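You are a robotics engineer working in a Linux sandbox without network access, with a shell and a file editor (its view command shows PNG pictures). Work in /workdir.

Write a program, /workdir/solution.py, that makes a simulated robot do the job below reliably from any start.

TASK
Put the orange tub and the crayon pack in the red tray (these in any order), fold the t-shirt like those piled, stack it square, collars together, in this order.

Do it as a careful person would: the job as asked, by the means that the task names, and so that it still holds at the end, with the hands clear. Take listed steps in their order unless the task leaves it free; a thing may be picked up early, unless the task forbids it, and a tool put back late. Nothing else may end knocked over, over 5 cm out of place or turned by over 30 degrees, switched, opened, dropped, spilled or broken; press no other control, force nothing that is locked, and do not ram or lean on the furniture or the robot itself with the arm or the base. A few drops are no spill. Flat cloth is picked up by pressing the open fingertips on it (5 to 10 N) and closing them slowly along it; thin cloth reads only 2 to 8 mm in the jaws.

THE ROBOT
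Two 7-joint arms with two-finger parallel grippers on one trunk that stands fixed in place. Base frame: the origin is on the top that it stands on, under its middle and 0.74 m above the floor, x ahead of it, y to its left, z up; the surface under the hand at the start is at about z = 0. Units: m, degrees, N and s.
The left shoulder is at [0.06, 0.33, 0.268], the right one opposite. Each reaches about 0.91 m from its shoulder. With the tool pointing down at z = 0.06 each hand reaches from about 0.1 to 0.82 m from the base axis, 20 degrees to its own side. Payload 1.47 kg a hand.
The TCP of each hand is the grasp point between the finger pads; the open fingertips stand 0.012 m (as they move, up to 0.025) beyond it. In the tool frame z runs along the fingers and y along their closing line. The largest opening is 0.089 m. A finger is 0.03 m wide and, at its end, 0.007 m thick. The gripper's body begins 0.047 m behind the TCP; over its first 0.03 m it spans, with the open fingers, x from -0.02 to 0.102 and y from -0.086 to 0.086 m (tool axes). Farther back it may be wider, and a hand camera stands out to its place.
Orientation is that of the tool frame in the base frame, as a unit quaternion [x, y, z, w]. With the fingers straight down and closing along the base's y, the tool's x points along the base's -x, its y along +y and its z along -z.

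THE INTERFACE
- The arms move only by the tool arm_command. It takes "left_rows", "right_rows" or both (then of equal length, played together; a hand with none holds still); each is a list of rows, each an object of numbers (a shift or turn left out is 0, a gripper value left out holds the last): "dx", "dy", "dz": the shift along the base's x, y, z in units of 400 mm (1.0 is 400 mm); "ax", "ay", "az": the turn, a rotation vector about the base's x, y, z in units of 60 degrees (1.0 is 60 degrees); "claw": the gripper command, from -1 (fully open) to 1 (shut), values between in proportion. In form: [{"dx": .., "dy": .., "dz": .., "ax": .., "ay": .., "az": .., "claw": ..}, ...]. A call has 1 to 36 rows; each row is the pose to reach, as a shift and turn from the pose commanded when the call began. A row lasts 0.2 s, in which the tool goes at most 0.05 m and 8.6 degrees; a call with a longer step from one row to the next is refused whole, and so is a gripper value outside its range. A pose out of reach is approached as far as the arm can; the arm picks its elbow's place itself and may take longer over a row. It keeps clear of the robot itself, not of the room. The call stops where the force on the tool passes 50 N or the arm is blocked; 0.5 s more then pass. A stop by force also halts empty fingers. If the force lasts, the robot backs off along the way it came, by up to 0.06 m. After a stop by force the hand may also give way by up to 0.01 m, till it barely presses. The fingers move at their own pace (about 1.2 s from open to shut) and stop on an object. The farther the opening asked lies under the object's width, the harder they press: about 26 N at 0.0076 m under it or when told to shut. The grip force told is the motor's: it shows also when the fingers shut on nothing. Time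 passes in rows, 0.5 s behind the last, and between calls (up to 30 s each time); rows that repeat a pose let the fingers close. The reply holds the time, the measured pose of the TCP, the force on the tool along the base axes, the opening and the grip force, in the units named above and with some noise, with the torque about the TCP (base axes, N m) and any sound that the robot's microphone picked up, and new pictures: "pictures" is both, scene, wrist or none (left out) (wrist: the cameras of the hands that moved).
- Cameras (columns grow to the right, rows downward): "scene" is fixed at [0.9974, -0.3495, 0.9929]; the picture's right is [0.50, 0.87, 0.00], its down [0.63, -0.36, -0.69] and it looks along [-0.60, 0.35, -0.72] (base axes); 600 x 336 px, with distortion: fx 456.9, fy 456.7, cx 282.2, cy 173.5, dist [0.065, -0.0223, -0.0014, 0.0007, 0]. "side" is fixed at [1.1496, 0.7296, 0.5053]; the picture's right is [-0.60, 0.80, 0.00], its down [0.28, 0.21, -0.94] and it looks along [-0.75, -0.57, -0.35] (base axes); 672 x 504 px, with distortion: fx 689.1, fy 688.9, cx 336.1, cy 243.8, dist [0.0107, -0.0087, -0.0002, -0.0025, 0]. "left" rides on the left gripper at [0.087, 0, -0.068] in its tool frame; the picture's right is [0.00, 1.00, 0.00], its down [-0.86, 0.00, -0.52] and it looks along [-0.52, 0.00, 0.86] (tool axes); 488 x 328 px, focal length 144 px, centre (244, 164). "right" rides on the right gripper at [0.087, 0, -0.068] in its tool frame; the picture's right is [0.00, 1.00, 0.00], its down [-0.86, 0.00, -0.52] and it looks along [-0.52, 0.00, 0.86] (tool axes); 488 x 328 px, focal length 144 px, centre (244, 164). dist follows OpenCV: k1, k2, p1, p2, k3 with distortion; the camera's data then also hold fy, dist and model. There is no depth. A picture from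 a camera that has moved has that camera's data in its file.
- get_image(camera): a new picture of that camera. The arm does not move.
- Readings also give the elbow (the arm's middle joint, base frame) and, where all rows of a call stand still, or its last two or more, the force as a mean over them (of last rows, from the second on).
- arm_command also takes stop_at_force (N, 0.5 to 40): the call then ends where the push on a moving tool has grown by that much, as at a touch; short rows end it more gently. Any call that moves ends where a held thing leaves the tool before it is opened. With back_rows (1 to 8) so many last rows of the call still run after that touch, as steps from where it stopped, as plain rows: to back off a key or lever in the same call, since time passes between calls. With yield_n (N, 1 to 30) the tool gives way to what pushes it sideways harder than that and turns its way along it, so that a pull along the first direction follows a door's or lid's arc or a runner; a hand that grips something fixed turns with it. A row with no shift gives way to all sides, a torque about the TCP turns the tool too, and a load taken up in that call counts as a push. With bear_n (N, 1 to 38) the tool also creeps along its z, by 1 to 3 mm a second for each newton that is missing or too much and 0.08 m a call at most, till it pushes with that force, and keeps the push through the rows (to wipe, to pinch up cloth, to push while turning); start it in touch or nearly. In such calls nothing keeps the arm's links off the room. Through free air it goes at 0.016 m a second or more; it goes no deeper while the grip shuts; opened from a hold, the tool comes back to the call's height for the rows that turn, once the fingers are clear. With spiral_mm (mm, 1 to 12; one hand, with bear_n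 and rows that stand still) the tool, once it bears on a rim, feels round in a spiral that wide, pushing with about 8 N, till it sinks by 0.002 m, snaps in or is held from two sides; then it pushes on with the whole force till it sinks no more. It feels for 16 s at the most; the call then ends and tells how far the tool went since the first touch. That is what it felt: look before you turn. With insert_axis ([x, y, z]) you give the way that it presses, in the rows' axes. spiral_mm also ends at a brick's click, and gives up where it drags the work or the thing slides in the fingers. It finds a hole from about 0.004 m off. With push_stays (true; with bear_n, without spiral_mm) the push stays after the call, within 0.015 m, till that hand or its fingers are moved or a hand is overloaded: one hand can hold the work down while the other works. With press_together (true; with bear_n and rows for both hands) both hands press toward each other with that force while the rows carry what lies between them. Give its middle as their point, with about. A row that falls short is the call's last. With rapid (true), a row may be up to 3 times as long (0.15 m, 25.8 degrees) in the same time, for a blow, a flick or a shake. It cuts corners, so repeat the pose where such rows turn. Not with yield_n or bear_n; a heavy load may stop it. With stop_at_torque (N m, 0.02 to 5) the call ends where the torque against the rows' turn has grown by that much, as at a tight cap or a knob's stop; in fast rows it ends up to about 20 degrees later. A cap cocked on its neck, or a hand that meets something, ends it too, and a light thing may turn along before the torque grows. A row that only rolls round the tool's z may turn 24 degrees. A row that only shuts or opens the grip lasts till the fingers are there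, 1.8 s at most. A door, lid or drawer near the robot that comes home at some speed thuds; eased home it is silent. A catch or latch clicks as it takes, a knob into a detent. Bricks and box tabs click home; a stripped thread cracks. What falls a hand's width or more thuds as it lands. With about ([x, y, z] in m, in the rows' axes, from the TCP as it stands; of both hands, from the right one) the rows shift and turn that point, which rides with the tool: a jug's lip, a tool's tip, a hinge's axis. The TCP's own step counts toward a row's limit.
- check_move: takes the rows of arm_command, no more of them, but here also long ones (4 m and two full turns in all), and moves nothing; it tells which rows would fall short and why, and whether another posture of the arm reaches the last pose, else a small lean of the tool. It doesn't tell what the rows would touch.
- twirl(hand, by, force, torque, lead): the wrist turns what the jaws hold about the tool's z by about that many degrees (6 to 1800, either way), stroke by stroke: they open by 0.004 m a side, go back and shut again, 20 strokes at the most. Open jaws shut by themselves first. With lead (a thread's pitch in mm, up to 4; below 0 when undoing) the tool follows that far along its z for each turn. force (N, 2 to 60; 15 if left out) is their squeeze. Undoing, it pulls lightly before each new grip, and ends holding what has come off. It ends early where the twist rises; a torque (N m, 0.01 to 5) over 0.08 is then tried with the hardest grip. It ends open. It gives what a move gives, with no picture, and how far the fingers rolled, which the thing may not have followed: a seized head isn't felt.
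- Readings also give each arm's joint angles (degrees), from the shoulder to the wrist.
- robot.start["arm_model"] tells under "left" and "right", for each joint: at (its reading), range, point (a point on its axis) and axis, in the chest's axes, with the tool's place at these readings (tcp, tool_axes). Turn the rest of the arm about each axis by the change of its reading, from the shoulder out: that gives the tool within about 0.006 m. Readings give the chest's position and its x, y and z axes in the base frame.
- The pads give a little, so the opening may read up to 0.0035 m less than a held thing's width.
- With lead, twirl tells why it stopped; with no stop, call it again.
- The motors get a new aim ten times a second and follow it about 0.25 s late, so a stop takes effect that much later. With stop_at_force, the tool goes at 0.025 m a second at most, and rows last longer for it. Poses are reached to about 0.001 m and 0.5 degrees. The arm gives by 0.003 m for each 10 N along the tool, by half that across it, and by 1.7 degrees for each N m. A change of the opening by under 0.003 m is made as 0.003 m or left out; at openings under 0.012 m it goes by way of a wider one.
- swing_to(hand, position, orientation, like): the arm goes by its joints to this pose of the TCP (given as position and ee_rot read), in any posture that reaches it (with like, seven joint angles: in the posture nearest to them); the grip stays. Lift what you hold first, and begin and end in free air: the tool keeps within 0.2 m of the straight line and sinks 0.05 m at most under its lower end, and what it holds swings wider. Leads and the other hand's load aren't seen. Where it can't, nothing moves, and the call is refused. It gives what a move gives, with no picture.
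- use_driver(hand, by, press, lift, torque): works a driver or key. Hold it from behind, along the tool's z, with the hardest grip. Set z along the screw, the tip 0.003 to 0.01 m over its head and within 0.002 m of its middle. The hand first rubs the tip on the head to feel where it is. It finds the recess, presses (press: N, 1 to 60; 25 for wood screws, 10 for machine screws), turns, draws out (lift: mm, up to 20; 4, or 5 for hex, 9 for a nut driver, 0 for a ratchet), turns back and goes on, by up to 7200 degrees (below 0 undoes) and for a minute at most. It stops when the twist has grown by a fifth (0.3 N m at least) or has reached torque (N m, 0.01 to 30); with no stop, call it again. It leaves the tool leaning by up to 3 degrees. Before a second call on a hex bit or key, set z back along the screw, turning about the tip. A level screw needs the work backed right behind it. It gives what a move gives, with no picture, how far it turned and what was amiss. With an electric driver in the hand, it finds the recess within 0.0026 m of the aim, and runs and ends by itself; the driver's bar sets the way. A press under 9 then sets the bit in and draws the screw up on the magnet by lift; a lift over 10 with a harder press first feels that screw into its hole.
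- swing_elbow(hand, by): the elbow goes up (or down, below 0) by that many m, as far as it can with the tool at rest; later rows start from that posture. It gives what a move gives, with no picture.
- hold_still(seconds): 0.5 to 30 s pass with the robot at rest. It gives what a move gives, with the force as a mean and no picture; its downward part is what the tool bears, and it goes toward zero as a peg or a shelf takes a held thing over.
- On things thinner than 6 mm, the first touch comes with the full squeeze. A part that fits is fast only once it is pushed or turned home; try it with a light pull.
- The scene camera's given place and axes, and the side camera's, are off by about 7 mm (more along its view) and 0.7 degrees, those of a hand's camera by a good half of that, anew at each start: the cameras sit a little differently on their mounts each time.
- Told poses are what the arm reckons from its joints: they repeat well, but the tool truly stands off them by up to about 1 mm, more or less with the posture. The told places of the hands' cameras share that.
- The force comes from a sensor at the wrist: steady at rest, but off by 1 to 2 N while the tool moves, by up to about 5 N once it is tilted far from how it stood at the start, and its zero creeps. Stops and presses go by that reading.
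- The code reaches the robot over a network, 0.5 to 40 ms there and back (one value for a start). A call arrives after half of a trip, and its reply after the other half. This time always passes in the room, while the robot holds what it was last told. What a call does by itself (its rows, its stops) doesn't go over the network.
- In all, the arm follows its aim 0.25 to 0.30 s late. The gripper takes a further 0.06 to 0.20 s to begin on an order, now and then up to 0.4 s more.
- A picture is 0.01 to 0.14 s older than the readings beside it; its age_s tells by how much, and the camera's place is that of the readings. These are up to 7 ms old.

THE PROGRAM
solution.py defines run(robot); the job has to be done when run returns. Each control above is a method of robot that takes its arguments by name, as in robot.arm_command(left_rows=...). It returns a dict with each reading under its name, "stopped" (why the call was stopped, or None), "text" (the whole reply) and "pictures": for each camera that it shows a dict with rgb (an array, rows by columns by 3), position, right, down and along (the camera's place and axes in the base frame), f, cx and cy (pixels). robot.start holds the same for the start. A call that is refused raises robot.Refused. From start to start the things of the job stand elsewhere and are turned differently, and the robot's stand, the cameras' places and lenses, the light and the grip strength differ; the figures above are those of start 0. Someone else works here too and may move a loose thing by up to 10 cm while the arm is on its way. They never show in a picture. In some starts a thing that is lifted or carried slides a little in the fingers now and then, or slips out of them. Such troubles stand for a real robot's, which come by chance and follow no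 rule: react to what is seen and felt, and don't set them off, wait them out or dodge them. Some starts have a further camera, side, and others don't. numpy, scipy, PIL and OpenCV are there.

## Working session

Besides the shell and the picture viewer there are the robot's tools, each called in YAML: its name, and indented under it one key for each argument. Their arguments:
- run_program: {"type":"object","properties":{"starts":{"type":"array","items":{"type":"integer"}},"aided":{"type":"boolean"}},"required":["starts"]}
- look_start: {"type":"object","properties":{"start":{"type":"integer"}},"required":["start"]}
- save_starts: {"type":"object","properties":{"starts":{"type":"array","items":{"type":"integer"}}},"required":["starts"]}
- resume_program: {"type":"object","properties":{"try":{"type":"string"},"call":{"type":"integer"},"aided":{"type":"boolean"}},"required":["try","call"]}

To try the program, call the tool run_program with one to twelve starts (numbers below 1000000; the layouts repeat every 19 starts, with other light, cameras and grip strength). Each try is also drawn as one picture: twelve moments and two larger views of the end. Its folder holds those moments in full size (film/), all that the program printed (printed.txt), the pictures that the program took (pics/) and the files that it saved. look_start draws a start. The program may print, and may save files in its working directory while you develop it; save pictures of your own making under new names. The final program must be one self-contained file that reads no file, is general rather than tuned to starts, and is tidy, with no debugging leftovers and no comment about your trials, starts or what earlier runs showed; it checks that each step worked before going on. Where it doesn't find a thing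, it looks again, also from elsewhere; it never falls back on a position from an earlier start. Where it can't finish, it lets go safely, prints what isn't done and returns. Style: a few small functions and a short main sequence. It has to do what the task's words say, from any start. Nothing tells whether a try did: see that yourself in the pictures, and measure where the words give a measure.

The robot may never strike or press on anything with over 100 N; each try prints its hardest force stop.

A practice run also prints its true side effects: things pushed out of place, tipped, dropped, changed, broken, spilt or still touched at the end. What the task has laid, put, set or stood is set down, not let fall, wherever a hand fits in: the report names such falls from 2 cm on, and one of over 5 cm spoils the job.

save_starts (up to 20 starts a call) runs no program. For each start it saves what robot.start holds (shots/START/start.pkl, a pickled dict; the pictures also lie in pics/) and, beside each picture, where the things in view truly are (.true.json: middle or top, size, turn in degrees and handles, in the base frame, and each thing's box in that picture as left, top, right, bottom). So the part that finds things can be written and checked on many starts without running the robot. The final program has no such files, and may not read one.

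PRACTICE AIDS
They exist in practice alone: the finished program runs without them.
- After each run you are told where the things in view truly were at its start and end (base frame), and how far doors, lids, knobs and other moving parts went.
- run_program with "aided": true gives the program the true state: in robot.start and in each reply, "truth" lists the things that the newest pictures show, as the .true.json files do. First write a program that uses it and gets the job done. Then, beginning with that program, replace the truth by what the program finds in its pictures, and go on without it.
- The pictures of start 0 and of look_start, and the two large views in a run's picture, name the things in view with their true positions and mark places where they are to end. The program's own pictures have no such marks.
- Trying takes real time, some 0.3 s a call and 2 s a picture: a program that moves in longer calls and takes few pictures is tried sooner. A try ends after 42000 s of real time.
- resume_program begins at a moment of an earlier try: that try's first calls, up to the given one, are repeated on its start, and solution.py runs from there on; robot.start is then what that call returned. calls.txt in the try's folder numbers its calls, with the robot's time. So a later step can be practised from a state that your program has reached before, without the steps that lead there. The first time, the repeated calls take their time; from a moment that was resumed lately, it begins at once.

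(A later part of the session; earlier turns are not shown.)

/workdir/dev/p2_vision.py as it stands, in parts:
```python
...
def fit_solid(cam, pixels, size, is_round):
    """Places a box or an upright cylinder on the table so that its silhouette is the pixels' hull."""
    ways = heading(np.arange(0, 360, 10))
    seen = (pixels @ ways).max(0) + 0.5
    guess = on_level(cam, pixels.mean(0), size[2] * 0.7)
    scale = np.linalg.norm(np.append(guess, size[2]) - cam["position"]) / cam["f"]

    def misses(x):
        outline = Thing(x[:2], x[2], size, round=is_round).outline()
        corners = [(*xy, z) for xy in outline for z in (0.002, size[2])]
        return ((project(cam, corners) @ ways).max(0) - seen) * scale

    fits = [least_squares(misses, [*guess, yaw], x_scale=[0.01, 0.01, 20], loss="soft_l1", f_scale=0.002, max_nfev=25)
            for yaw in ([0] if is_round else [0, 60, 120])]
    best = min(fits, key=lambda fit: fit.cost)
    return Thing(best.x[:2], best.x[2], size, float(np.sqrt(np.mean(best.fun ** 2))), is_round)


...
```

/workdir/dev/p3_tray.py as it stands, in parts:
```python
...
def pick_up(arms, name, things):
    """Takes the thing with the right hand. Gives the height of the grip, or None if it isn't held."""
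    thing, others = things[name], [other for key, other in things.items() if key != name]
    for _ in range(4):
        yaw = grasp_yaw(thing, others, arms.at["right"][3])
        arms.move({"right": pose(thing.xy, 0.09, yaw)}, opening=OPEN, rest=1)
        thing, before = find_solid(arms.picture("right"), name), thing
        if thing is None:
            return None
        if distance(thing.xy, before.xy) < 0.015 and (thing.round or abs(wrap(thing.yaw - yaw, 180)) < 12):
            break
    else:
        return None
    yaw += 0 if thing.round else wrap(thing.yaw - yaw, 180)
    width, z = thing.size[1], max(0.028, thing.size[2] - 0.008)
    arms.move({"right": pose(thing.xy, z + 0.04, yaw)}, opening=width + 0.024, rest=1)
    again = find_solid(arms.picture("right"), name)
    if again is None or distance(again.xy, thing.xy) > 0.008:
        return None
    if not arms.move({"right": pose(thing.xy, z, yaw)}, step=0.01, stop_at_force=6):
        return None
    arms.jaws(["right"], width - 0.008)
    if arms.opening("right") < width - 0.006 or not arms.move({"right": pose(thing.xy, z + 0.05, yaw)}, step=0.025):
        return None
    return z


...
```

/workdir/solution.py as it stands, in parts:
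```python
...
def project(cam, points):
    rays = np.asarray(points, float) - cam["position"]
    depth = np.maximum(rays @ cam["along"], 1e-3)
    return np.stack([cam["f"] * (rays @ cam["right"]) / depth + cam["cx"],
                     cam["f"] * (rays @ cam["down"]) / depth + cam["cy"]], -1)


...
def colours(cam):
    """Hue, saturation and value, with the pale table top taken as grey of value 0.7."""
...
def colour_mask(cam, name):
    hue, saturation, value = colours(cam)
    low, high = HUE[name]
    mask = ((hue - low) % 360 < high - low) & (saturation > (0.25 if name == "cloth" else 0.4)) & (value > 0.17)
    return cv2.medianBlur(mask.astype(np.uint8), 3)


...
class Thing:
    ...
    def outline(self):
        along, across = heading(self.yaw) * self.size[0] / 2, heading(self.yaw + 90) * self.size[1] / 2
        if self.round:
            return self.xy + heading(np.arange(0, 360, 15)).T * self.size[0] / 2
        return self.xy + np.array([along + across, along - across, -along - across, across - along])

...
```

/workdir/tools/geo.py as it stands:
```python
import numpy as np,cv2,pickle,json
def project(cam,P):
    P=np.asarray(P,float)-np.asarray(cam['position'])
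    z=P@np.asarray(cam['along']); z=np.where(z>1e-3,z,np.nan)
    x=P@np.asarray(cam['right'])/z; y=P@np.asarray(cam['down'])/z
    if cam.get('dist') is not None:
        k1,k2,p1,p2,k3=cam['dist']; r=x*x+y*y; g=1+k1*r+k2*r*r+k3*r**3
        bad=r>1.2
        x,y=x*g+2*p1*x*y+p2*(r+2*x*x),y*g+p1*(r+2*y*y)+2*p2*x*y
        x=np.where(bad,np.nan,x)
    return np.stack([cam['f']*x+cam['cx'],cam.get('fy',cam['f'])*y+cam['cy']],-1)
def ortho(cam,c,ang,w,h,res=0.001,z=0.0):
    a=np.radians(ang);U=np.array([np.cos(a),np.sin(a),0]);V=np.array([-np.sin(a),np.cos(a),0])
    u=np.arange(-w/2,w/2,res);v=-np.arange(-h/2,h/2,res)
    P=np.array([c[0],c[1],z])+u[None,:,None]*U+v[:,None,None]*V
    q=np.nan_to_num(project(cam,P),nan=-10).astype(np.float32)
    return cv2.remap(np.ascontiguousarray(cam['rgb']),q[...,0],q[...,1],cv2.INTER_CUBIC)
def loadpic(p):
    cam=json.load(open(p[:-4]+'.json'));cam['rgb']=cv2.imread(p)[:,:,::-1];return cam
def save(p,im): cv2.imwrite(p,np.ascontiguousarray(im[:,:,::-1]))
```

View /workdir/out/a.png

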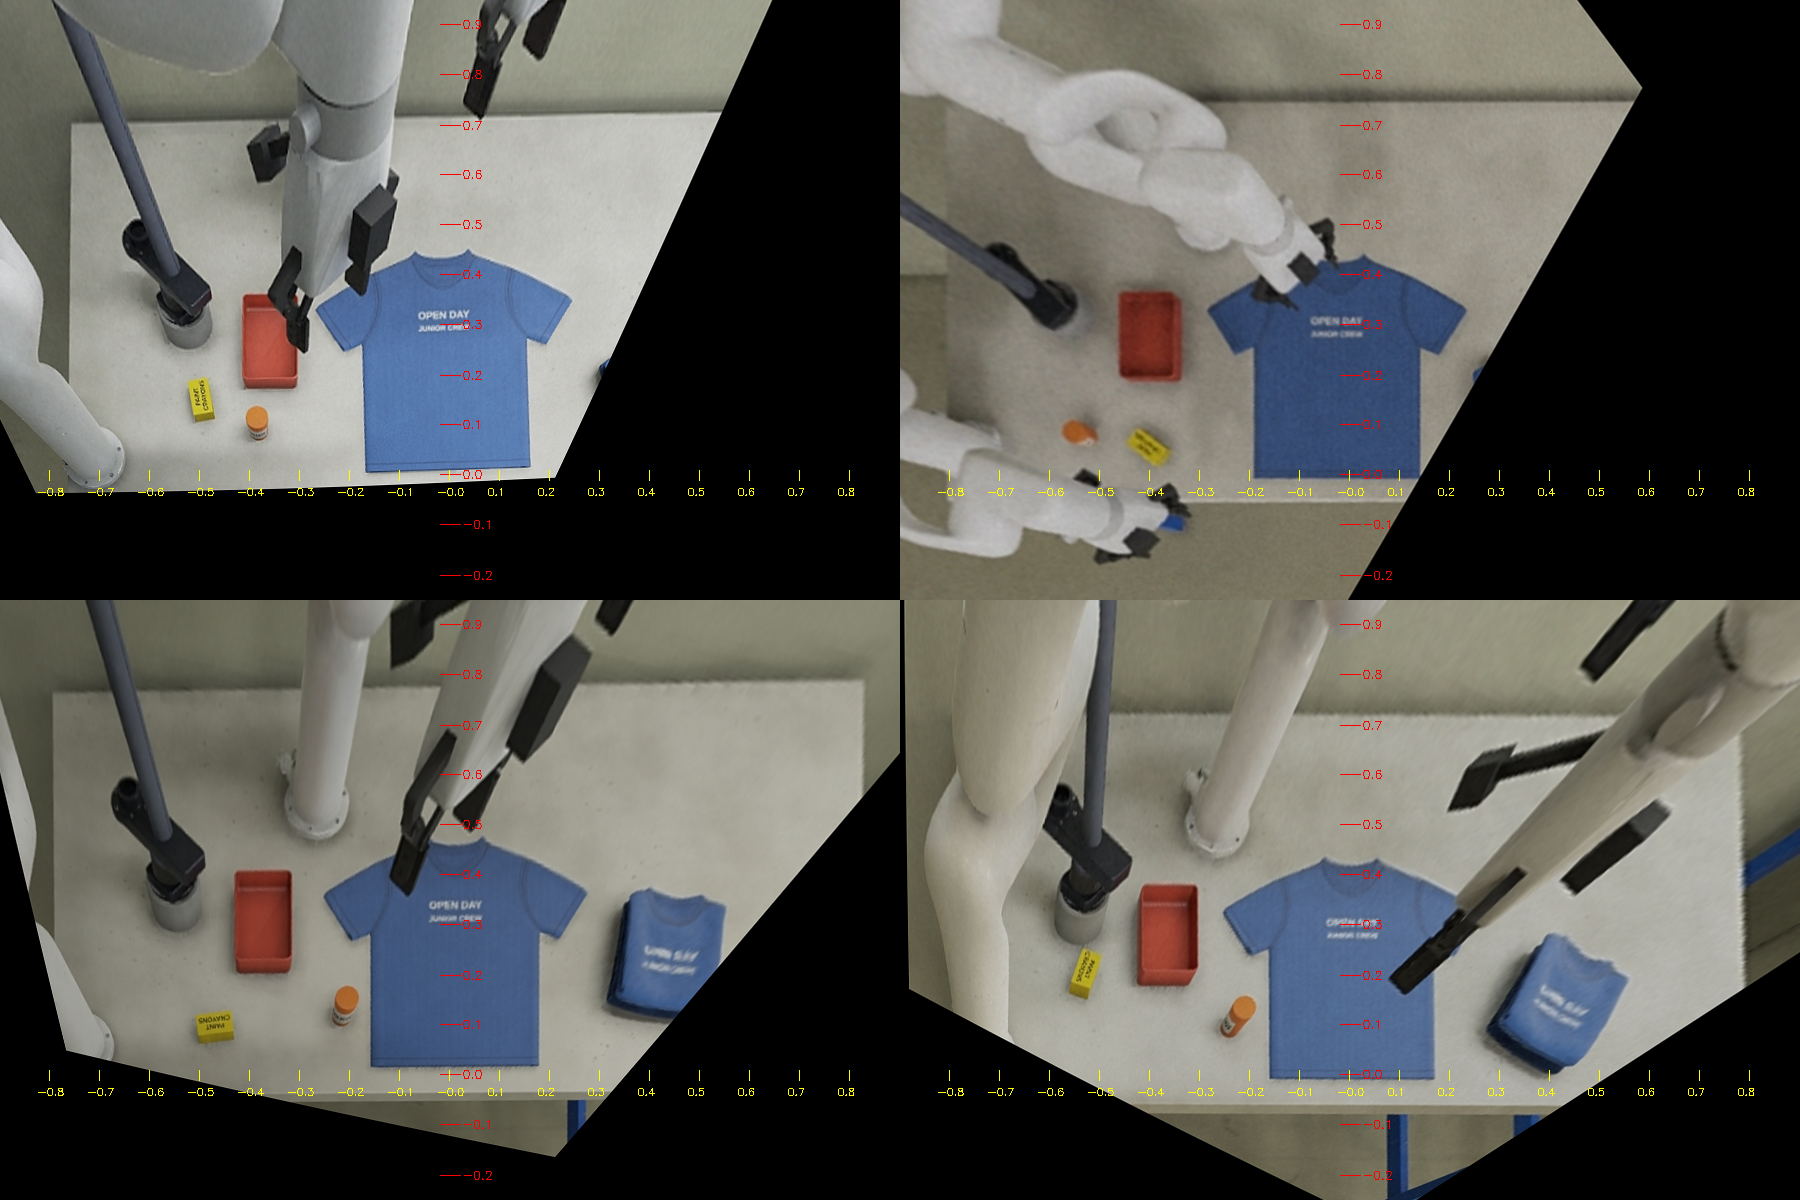

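```bash
cd /workdir; rm -f out/a.png; python3 - <<'E'
import sys,time;sys.path.insert(0,'/workdir')
import solution as s,pickle,json,numpy as np,cv2
tiles=[]
for i in range(19):
    st=pickle.load(open(f'shots/{i}/start.pkl','rb'))
    cam=st['pictures']['right']
    for t in json.load(open(f'shots/{i}/pics/000_right.true.json'))['things']:
        n={'orange tub':'tub','crayon pack':'pack'}.get(t['name'])
        if not n or 'box' not in t: continue
        l,tp,r,b=t['box']; cx,cy=(l+r)//2,(tp+b)//2
        im=cv2.resize(cam['rgb'],None,fx=4,fy=4,interpolation=cv2.INTER_NEAREST)
        m=cv2.resize(s.colour_mask(cam,n),None,fx=4,fy=4,interpolation=cv2.INTER_NEAREST)
        cv2.drawContours(im,cv2.findContours(m,0,1)[0],-1,(0,255,0),1)
        th=s.Thing(np.array(t['centre'][:2]),t['yaw'],t['size'],round=n=='tub')
        q=s.project(cam,[(*xy,z) for xy in th.outline() for z in (0,t['size'][2])])
        cv2.polylines(im,[cv2.convexHull(np.int32((q+0.5)*4))],True,(255,0,255),1)
        im=cv2.copyMakeBorder(im,100,100,100,100,0)
        tiles.append(im[cy*4:cy*4+200,cx*4:cx*4+200])
tiles=tiles[:18]
cv2.imwrite('out/a.png',np.vstack([np.hstack(tiles[i:i+6]) for i in (0,6,12)])[:,:,::-1])
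E
```

```text
(no output)
```

View /workdir/out/a.png

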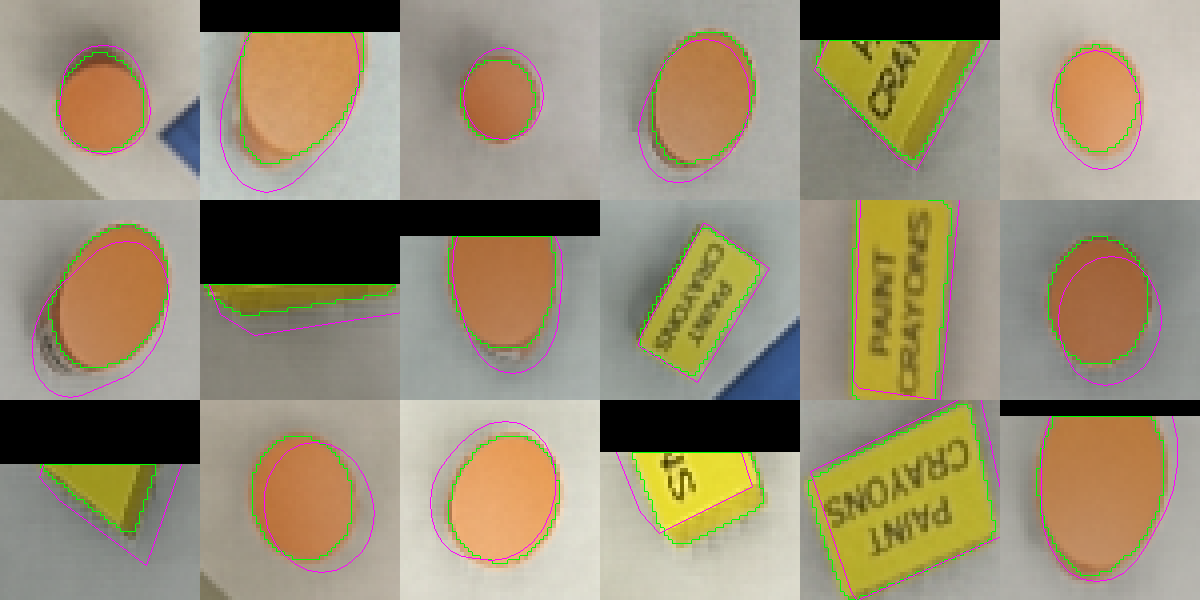

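```bash
cd /workdir; python3 - <<'E'
s=open('dev/p2_vision.py').read()
s=s.replace("""        outline = Thing(x[:2], x[2], size, round=is_round).outline()
        corners = [(*xy, z) for xy in outline for z in (0.002, size[2])]
""","""        rim = Thing(x[:2], x[2], size, round=is_round).outline()
        foot = x[:2] + (rim - x[:2]) * (0.8 if is_round else 1.0)
        corners = [(*xy, size[2]) for xy in rim] + [(*xy, 0.002) for xy in foot]
""").replace(".max(0) + 0.5",".max(0) + 0.8").replace("an upright cylinder","an upright, tapered tub")
open('dev/p2_vision.py','w').write(s)
s=open('dev/p3_tray.py').read()
s=s.replace("opening=width + 0.024","opening=width + 0.03")
open('dev/p3_tray.py','w').write(s)
E
cat > tools/mk.sh <<'E'
#!/bin/bash
cd /workdir; cat dev/p[0-8]_*.py dev/dbg.py dev/$1.py > solution.py; python3 -c "import ast;ast.parse(open('solution.py').read())"; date
E
chmod +x tools/mk.sh; tools/mk.sh e3
```

```text
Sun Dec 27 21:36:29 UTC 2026
```

run_program:
  starts: [0,1,6,9,11,13,17,5]
  aided: true

```text
start 0: the program ran to its end; ended at 77 s after 56 calls; force stops 0; side effects: none; picture: runs/005_start0/film.png
truly, at the start (base frame, m): orange tub middle [0.47, 0.014, 0.021], turned 41.0 degrees; odds tray top [0.156, 0.085, 0.004], turned 135.0 degrees; crayon pack middle [0.232, -0.11, 0.011], turned -89.0 degrees; blue t-shirt middle [0.452, 0.326, 0.002], its own corners (two of the hem, then the upper outer ends) [[0.498, 0.045, 0.002], [0.733, 0.28, 0.002], [0.549, 0.586, 0.003], [0.192, 0.229, 0.003]], the middle of its top edge [0.308, 0.47, 0.002], 100% lying open; red tray middle [0.156, 0.085, 0.015], turned 135.0 degrees
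truly, at the end (base frame, m): orange tub middle [0.116, 0.12, 0.025], turned 40.0 degrees; crayon pack middle [0.177, 0.066, 0.015], turned -45.0 degrees; blue t-shirt middle [0.452, 0.326, 0.002], its own corners (two of the hem, then the upper outer ends) [[0.498, 0.045, 0.002], [0.733, 0.28, 0.002], [0.549, 0.586, 0.003], [0.192, 0.229, 0.003]], the middle of its top edge [0.308, 0.47, 0.002], 100% lying open; folded blue t-shirt middle [0.728, 0.637, 0.031], turned 49.0 degrees; folded blue t-shirt middle [0.722, 0.65, 0.01], turned 46.0 degrees; red tray middle [0.156, 0.085, 0.015], turned 135.0 degrees

start 1: the program ran to its end; ended at 63 s after 39 calls; force stops 0; side effects: none; picture: runs/005_start1/film.png
truly, at the start (base frame, m): orange tub middle [0.369, 0.062, 0.021], turned -66.0 degrees; odds tray top [0.156, 0.085, 0.004], turned 135.0 degrees; crayon pack middle [0.093, -0.078, 0.011], turned -64.0 degrees; blue t-shirt middle [0.452, 0.326, 0.002], its own corners (two of the hem, then the upper outer ends) [[0.498, 0.045, 0.002], [0.733, 0.28, 0.002], [0.549, 0.586, 0.003], [0.192, 0.229, 0.003]], the middle of its top edge [0.308, 0.47, 0.002], 100% lying open; folded blue t-shirt middle [0.787, 0.526, 0.031], turned 15.0 degrees; folded blue t-shirt middle [0.79, 0.534, 0.01], turned 12.0 degrees
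truly, at the end (base frame, m): orange tub middle [0.121, 0.122, 0.025], turned -67.0 degrees; odds tray top [0.156, 0.086, 0.004], turned 135.0 degrees; crayon pack middle [0.18, 0.063, 0.015], turned -45.0 degrees; blue t-shirt middle [0.452, 0.326, 0.002], its own corners (two of the hem, then the upper outer ends) [[0.498, 0.045, 0.002], [0.733, 0.28, 0.002], [0.549, 0.586, 0.003], [0.192, 0.229, 0.003]], the middle of its top edge [0.308, 0.47, 0.002], 100% lying open; folded blue t-shirt middle [0.787, 0.526, 0.031], turned 15.0 degrees; folded blue t-shirt middle [0.79, 0.534, 0.01], turned 12.0 degrees; red tray middle [0.156, 0.086, 0.015], turned 135.0 degrees

start 6: the program ran to its end; ended at 48 s after 35 calls; force stops 0; side effects: none; picture: runs/005_start6/film.png
truly, at the start (base frame, m): orange tub middle [0.282, 0.012, 0.021], turned 17.0 degrees; odds tray top [0.156, 0.085, 0.004], turned 135.0 degrees; crayon pack middle [0.42, 0.053, 0.011], turned -31.0 degrees; blue t-shirt middle [0.452, 0.326, 0.002], its own corners (two of the hem, then the upper outer ends) [[0.498, 0.045, 0.002], [0.733, 0.28, 0.002], [0.549, 0.586, 0.003], [0.192, 0.229, 0.003]], the middle of its top edge [0.308, 0.47, 0.002], 100% lying open; folded blue t-shirt middle [0.721, 0.635, 0.031], turned 46.0 degrees; folded blue t-shirt middle [0.719, 0.648, 0.01], turned 43.0 degrees; red tray middle [0.156, 0.085, 0.015], turned 135.0 degrees
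truly, at the end (base frame, m): orange tub middle [0.125, 0.115, 0.025], turned 17.0 degrees; odds tray top [0.156, 0.086, 0.004], turned 135.0 degrees; crayon pack middle [0.182, 0.056, 0.015], turned -45.0 degrees; blue t-shirt middle [0.452, 0.326, 0.002], its own corners (two of the hem, then the upper outer ends) [[0.498, 0.045, 0.002], [0.733, 0.28, 0.002], [0.549, 0.586, 0.003], [0.192, 0.229, 0.003]], the middle of its top edge [0.308, 0.47, 0.002], 100% lying open; folded blue t-shirt middle [0.721, 0.635, 0.031], turned 46.0 degrees; red tray middle [0.156, 0.086, 0.015], turned 135.0 degrees

start 9: the program ran to its end; ended at 59 s after 39 calls; force stops 0; side effects: none; picture: runs/005_start9/film.png
truly, at the start (base frame, m): orange tub middle [0.425, -0.014, 0.021], turned 84.0 degrees; odds tray top [0.156, 0.085, 0.004], turned 135.0 degrees; crayon pack middle [0.122, -0.103, 0.011], turned 119.0 degrees; blue t-shirt middle [0.455, 0.283, 0.002], its own corners (two of the hem, then the upper outer ends) [[0.504, 0.002, 0.002], [0.737, 0.24, 0.002], [0.55, 0.543, 0.003], [0.197, 0.183, 0.003]], the middle of its top edge [0.31, 0.425, 0.002], 100% lying open; folded blue t-shirt middle [0.71, 0.609, 0.031], turned 25.0 degrees; folded blue t-shirt middle [0.712, 0.619, 0.01], turned 22.0 degrees; red tray middle [0.156, 0.085, 0.015], turned 135.0 degrees
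truly, at the end (base frame, m): orange tub middle [0.125, 0.108, 0.025], turned 85.0 degrees; odds tray top [0.156, 0.086, 0.004], turned 135.0 degrees; crayon pack middle [0.173, 0.059, 0.015], turned 135.0 degrees; blue t-shirt middle [0.455, 0.283, 0.002], its own corners (two of the hem, then the upper outer ends) [[0.504, 0.002, 0.002], [0.737, 0.24, 0.002], [0.55, 0.543, 0.003], [0.197, 0.183, 0.003]], the middle of its top edge [0.31, 0.425, 0.002], 100% lying open; folded blue t-shirt middle [0.71, 0.609, 0.031], turned 25.0 degrees; folded blue t-shirt middle [0.712, 0.619, 0.01], turned 22.0 degrees; red tray middle [0.156, 0.086, 0.015], turned 135.0 degrees

start 11: the program ran to its end; ended at 47 s after 35 calls; force stops 0; side effects: none; picture: runs/005_start11/film.png
truly, at the start (base frame, m): orange tub middle [0.248, 0.146, 0.021], turned -84.0 degrees; odds tray top [0.156, 0.085, 0.004], turned 135.0 degrees; crayon pack middle [0.305, 0.015, 0.011], turned -71.0 degrees; blue t-shirt middle [0.452, 0.326, 0.002], its own corners (two of the hem, then the upper outer ends) [[0.498, 0.045, 0.002], [0.733, 0.28, 0.002], [0.549, 0.586, 0.003], [0.192, 0.229, 0.003]], the middle of its top edge [0.308, 0.47, 0.002], 100% lying open; red tray middle [0.156, 0.085, 0.015], turned 135.0 degrees
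truly, at the end (base frame, m): orange tub middle [0.123, 0.115, 0.025], turned -160.0 degrees; odds tray top [0.156, 0.085, 0.004], turned 135.0 degrees; crayon pack middle [0.183, 0.053, 0.015], turned -45.0 degrees; blue t-shirt middle [0.452, 0.326, 0.002], its own corners (two of the hem, then the upper outer ends) [[0.498, 0.045, 0.002], [0.733, 0.28, 0.002], [0.549, 0.586, 0.003], [0.192, 0.229, 0.003]], the middle of its top edge [0.308, 0.47, 0.002], 100% lying open; folded blue t-shirt middle [0.759, 0.601, 0.031], turned 42.0 degrees; folded blue t-shirt middle [0.761, 0.616, 0.01], turned 39.0 degrees; red tray middle [0.156, 0.085, 0.015], turned 135.0 degrees

start 13: the program ran to its end; ended at 65 s after 43 calls; force stops 0; side effects: none; picture: runs/005_start13/film.png
truly, at the start (base frame, m): orange tub middle [0.197, -0.147, 0.021], turned 19.0 degrees; odds tray top [0.156, 0.085, 0.004], turned 135.0 degrees; crayon pack middle [0.304, -0.073, 0.011], turned -173.0 degrees; blue t-shirt middle [0.446, 0.309, 0.002], its own corners (two of the hem, then the upper outer ends) [[0.491, 0.028, 0.002], [0.727, 0.262, 0.002], [0.544, 0.568, 0.003], [0.186, 0.213, 0.003]], the middle of its top edge [0.303, 0.453, 0.002], 100% lying open; folded blue t-shirt middle [0.788, 0.498, 0.031], turned 50.0 degrees; folded blue t-shirt middle [0.781, 0.511, 0.01], turned 47.0 degrees
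truly, at the end (base frame, m): orange tub middle [0.127, 0.123, 0.025], turned 108.0 degrees; odds tray top [0.156, 0.085, 0.004], turned 135.0 degrees; crayon pack middle [0.179, 0.069, 0.015], turned 135.0 degrees; blue t-shirt middle [0.446, 0.309, 0.002], its own corners (two of the hem, then the upper outer ends) [[0.491, 0.028, 0.002], [0.727, 0.262, 0.002], [0.544, 0.568, 0.003], [0.186, 0.213, 0.003]], the middle of its top edge [0.303, 0.453, 0.002], 100% lying open; folded blue t-shirt middle [0.788, 0.498, 0.031], turned 50.0 degrees; folded blue t-shirt middle [0.781, 0.511, 0.01], turned 47.0 degrees; red tray middle [0.156, 0.085, 0.015], turned 135.0 degrees

start 17: the program ran to its end; ended at 72 s after 45 calls; force stops 0; side effects: none; picture: runs/005_start17/film.png
truly, at the start (base frame, m): orange tub middle [0.256, 0.156, 0.021], turned -165.0 degrees; odds tray top [0.156, 0.085, 0.004], turned 135.0 degrees; crayon pack middle [0.345, 0.087, 0.011], turned 51.0 degrees; blue t-shirt middle [0.452, 0.326, 0.002], its own corners (two of the hem, then the upper outer ends) [[0.498, 0.045, 0.002], [0.733, 0.28, 0.002], [0.549, 0.586, 0.003], [0.192, 0.229, 0.003]], the middle of its top edge [0.308, 0.47, 0.002], 100% lying open; red tray middle [0.156, 0.085, 0.015], turned 135.0 degrees
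truly, at the end (base frame, m): orange tub middle [0.118, 0.128, 0.025], turned 107.0 degrees; odds tray top [0.156, 0.085, 0.004], turned 135.0 degrees; crayon pack middle [0.179, 0.067, 0.015], turned 136.0 degrees; blue t-shirt middle [0.452, 0.326, 0.002], its own corners (two of the hem, then the upper outer ends) [[0.498, 0.045, 0.002], [0.733, 0.28, 0.002], [0.549, 0.586, 0.003], [0.192, 0.229, 0.003]], the middle of its top edge [0.308, 0.47, 0.002], 100% lying open; folded blue t-shirt middle [0.776, 0.532, 0.031], turned 70.0 degrees; folded blue t-shirt middle [0.77, 0.544, 0.01], turned 67.0 degrees; red tray middle [0.156, 0.085, 0.015], turned 135.0 degrees

start 5: the program ran to its end; ended at 51 s after 37 calls; force stops 0; side effects: none; picture: runs/005_start5/film.png
truly, at the start (base frame, m): orange tub middle [0.314, 0.127, 0.021], turned 100.0 degrees; odds tray top [0.156, 0.085, 0.004], turned 135.0 degrees; crayon pack middle [0.254, -0.128, 0.011], turned 96.0 degrees; blue t-shirt middle [0.452, 0.326, 0.002], its own corners (two of the hem, then the upper outer ends) [[0.498, 0.045, 0.002], [0.733, 0.28, 0.002], [0.549, 0.586, 0.003], [0.192, 0.229, 0.003]], the middle of its top edge [0.308, 0.47, 0.002], 100% lying open; red tray middle [0.156, 0.085, 0.015], turned 135.0 degrees; folded blue t-shirt middle [0.75, 0.562, 0.031], turned 54.0 degrees
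truly, at the end (base frame, m): orange tub middle [0.122, 0.117, 0.025], turned 100.0 degrees; odds tray top [0.156, 0.086, 0.004], turned 135.0 degrees; crayon pack middle [0.183, 0.06, 0.015], turned 135.0 degrees; blue t-shirt middle [0.452, 0.326, 0.002], its own corners (two of the hem, then the upper outer ends) [[0.498, 0.045, 0.002], [0.733, 0.28, 0.002], [0.549, 0.586, 0.003], [0.192, 0.229, 0.003]], the middle of its top edge [0.308, 0.47, 0.002], 100% lying open; folded blue t-shirt middle [0.75, 0.562, 0.031], turned 54.0 degrees; folded blue t-shirt middle [0.74, 0.572, 0.01], turned 52.0 degrees; red tray middle [0.156, 0.086, 0.015], turned 135.0 degrees
```

```bash
cd /workdir; cut -c1-150 runs/005_start0/log.txt | head -75; grep -c "None" runs/005*/log.txt; grep -h stopped runs/005*/log.txt | sed 's/.*stopped/stopped/' | cut -c1-90| sort | uniq -c
```

```text
[1] t=1.5 5s R uv[-0.352, -0.015] z0.2716 F[-0.1, 0.2, 0.1] op0.0888 g0.0 
[2] t=3.9 8s L uv[-0.006, 0.323] z0.3317 F[0.1, -0.2, 0.2] op0.0888 g0.1 
[3] get_image left
[4] t=5.5 4s R uv[-0.338, 0.084] z0.2716 F[0.0, 0.1, 0.1] op0.0888 g0.0 
[5] get_image right
   found tub ([0.4738, 0.0147], 0.0, 0.044, 0.0009)
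   found pack ([0.2297, -0.1147], 92.2, 0.04, 0.0013)
   found tray ([0.1492, 0.0864], 134.8, 0.11, 0.0019)
[6] t=7.7 5s R uv[-0.205, -0.005] z0.0896 F[-0.1, -0.3, 0.0] op0.0888 g0.1 
[7] get_image right
   found tub ([0.4704, 0.0122], 0.0, 0.044, 0.0023)
[8] t=8.8 4s R uv[-0.209, -0.004] z0.0746 F[0.0, -0.2, 0.1] op0.074 g0.0 
[9] get_image right
   found tub ([0.4703, 0.0126], 0.0, 0.044, 0.0025)
[10] t=11.0 6s R uv[-0.209, -0.004] z0.0345 F[-0.1, -0.2, 0.3] op0.074 g0.1 
[11] t=12.9 6s R uv[-0.208, -0.004] z0.0347 F[-0.1, -0.2, 2.8] op0.0432 g20.0 
[12] t=13.9 3s R uv[-0.209, -0.004] z0.0843 F[-0.2, -0.3, -0.6] op0.0432 g20.4 
[13] t=17.1 14s R uv[-0.383, 0.322] z0.084 F[0.2, -0.1, -0.2] op0.0432 g20.2 
[14] t=19.8 10s R uv[-0.383, 0.322] z0.0389 F[-0.1, -0.2, 0.8] op0.0432 g20.1 stopped in row 6 (right hand): the force on the tool changed by as much 
[15] t=21.0 3s R uv[-0.383, 0.322] z0.0388 F[-0.1, -0.2, 0.2] op0.0596 g0.0 
[16] t=23.6 5s R uv[-0.338, 0.083] z0.2718 F[-0.1, 0.1, 0.1] op0.0888 g0.1 
[17] get_image right
   found tub None
   found pack ([0.2292, -0.1137], 92.1, 0.04, 0.0012)
   found tray None
[18] t=27.0 8s R uv[-0.518, 0.108] z0.2711 F[-0.6, -0.5, -0.2] op0.0888 g0.0 
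[19] get_image right
   found tub None
   found tray ([0.1517, 0.0919], -44.1, 0.11, 0.0029)
[20] t=30.5 7s R uv[-0.197, 0.041] z0.2712 F[-0.1, 0.0, 0.1] op0.0888 g0.0 
[21] get_image right
   found tub None
[22] t=32.6 8s R uv[-0.23, 0.195] z0.2712 F[0.3, 0.2, 0.2] op0.0888 g0.1 
[23] get_image right
   found tub ([0.1044, 0.1171], 0.0, 0.044, 0.0031)
[24] t=35.4 9s R uv[-0.469, 0.077] z0.09 F[-0.1, 0.0, 0.1] op0.0888 g0.1 
[25] get_image right
   found pack ([0.2316, -0.1099], 90.9, 0.04, 0.0018)
[26] t=36.5 3s R uv[-0.464, 0.079] z0.0672 F[-0.1, -0.3, 0.1] op0.0696 g0.1 
[27] get_image right
   found pack ([0.1779, -0.0868], 90.1, 0.04, 0.0028)
[28] t=37.7 3s R uv[-0.464, 0.079] z0.0681 F[0.0, -0.4, 0.2] op0.0556 g0.0 
[29] t=40.1 6s R uv[-0.339, 0.084] z0.2713 F[0.0, 0.0, 0.0] op0.0888 g0.0 
[30] get_image right
   found tub None
   found pack ([0.1499, -0.0787], 89.4, 0.04, 0.0014)
   found tray None
[31] t=43.6 8s R uv[-0.519, 0.107] z0.2712 F[-0.8, -0.7, -0.2] op0.0888 g0.1 
[32] get_image right
   found tub None
   found tray ([0.1518, 0.0917], 135.6, 0.11, 0.003)
[33] t=47.1 8s R uv[-0.197, 0.042] z0.2709 F[-0.1, 0.0, 0.4] op0.0888 g0.2 
[34] get_image right
   found tub None
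[35] t=49.1 6s R uv[-0.229, 0.195] z0.2718 F[0.4, 0.4, 0.3] op0.0888 g0.1 
[36] get_image right
   found tub ([0.1046, 0.1169], 0.0, 0.044, 0.003)
[37] t=52.1 6s R uv[-0.5, 0.158] z0.0896 F[-0.3, -0.2, 0.1] op0.0888 g0.2 
[38] get_image right
   found pack ([0.154, -0.0756], 88.7, 0.04, 0.0017)
[39] t=53.2 4s R uv[-0.496, 0.158] z0.068 F[0.0, -0.2, 0.4] op0.0696 g0.0 
[40] get_image right
   found pack ([0.1534, -0.0762], 88.3, 0.04, 0.0022)
[41] t=55.4 4s R uv[-0.495, 0.158] z0.0275 F[0.0, -0.1, 0.3] op0.0696 g0.0 
[42] t=57.3 6s R uv[-0.495, 0.158] z0.0275 F[-0.3, -0.2, 0.8] op0.04 g25.3 
[43] t=58.3 3s R uv[-0.495, 0.158] z0.0774 F[0.0, -0.2, -0.6] op0.04 g25.9 
[44] t=60.1 6s R uv[-0.378, 0.241] z0.0782 F[0.1, -0.2, -0.2] op0.04 g25.5 
[45] t=62.9 14s R uv[-0.378, 0.242] z0.0315 F[0.1, -0.2, 0.5] op0.04 g25.2 stopped in row 6 (right hand): the force on the tool changed by as much as 
[46] t=64.0 4s R uv[-0.378, 0.242] z0.0314 F[-0.1, -0.3, 0.1] op0.056 g0.0 
[47] t=66.2 5s R uv[-0.338, 0.084] z0.2715 F[-0.1, 0.1, 0.3] op0.0888 g0.0 
[48] get_image right
   found tub None
   found pack ([0.1699, 0.0673], 134.1, 0.04, 0.0011)
   found tray None
[49] t=69.8 6s R uv[-0.518, 0.108] z0.2714 F[-0.9, -0.6, -0.1] op0.0888 g0.1 
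runs/005_start0/log.txt:10
runs/005_start1/log.txt:2
runs/005_start11/log.txt:0
runs/005_start13/log.txt:3
runs/005_start17/log.txt:7
runs/005_start5/log.txt:1
runs/005_start6/log.txt:0
runs/005_start9/log.txt:0
     16 stopped in row 6 (right hand): the force on the tool changed by as much as was asked; the 
```

```bash
cd /workdir; rm -f out/a.png; python3 - <<'E'
import sys;sys.path.insert(0,'/workdir');sys.path.insert(0,'tools')
import solution as s,numpy as np,cv2,glob
from geo import loadpic
t=[]
for f in ['runs/005_start0/pics/017_right.png',sorted(glob.glob('runs/005_start17/pics/*right.png'))[-2]]:
    cam=loadpic(f); im=cam['rgb'].copy()
    for n,c in (('tub',(0,255,0)),('tray',(0,0,255))):
        cv2.drawContours(im,cv2.findContours(s.colour_mask(cam,n),0,1)[0],-1,c,1)
    t.append(im)
    h,sa,v=s.colours(cam)
t.append(loadpic(sorted(glob.glob('runs/005_start0/pics/*left.png'))[-3])['rgb'])
for r in (1,17,13):
    t.append(loadpic(sorted(glob.glob(f'runs/005_start{r}/pics/*left.png'))[-1 if r!=1 else -2])['rgb'])
cv2.imwrite('out/a.png',np.vstack([np.hstack(t[:3]),np.hstack(t[3:])])[:,:,::-1])
E
```

```text
Traceback (most recent call last):
  File "<stdin>", line 6, in <module>
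  File "/workdir/tools/geo.py", line 19, in loadpic
    cam=json.load(open(p[:-4]+'.json'));cam['rgb']=cv2.imread(p)[:,:,::-1];return cam
                  ~~~~^^^^^^^^^^^^^^^^
FileNotFoundError: [Errno 2] No such file or directory: 'runs/005_start0/pics/017_right.json'
```

View /workdir/out/a.png

```text
The path /workdir/out/a.png does not exist. Please provide a valid path.
```

```bash
cd /workdir; ls runs/005_start0/pics | tr '\n' ' '; ls runs/005_start0; cat runs/005_start0/pics/003_left.json
```

```text
000_left.json 000_left.png 000_right.json 000_right.png 000_scene.json 000_scene.png 000_side.json 000_side.png 003_left.json 003_left.png 006_right.json 006_right.png 008_right.json 008_right.png 010_right.json 010_right.png 021_right.json 021_right.png 023_right.json 023_right.png 026_right.json 026_right.png 028_right.json 028_right.png 030_right.json 030_right.png 033_right.json 033_right.png 036_right.json 036_right.png 039_right.json 039_right.png 041_right.json 041_right.png 044_right.json 044_right.png 046_right.json 046_right.png 048_right.json 048_right.png 058_right.json 058_right.png 061_right.json 061_right.png 063_left.json 063_left.png 066_left.json 066_left.png 068_left.json 068_left.png calls.txt
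film
film.png
log.txt
pics
printed.txt
solution.py
{"position": [0.4308, 0.3416, 0.4193], "right": [-0.7039, -0.7103, 0.001], "down": [-0.6811, 0.6756, 0.2824], "along": [-0.2012, 0.1981, -0.9593], "f": 143.7, "cx": 244.0, "cy": 164.0, "age_s": 0.126}
```

```bash
cd /workdir; tail -2 runs/005_start0/calls.txt; tail -2 runs/005_start0/log.txt | cut -c1-60; python3 - <<'E'
import sys;sys.path.insert(0,'/workdir');sys.path.insert(0,'tools')
import solution as s,numpy as np,cv2,glob
from geo import loadpic
t=[]
for f in ['runs/005_start0/pics/021_right.png',sorted(glob.glob('runs/005_start17/pics/*right.png'))[-2]]:
    cam=loadpic(f); im=cam['rgb'].copy()
    for n,c in (('tub',(0,255,0)),('tray',(0,0,255))):
        cv2.drawContours(im,cv2.findContours(s.colour_mask(cam,n),0,1)[0],-1,c,1)
    t.append(im)
t.append(loadpic(sorted(glob.glob('runs/005_start0/pics/*left.png'))[-3])['rgb'])
for r in (1,17,13):
    t.append(loadpic(sorted(glob.glob(f'runs/005_start{r}/pics/*left.png'))[-1 if r!=1 else -2])['rgb'])
cv2.imwrite('out/a.png',np.vstack([np.hstack(t[:3]),np.hstack(t[3:])])[:,:,::-1])
E
```

```text
55 77.0 s arm_command
56 77.1 s get_image
[55] t=77.0 4s L uv[0.331, 0.207] z0.1508 F[0.2, 0.1, -0.4] 
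[56] get_image left
```

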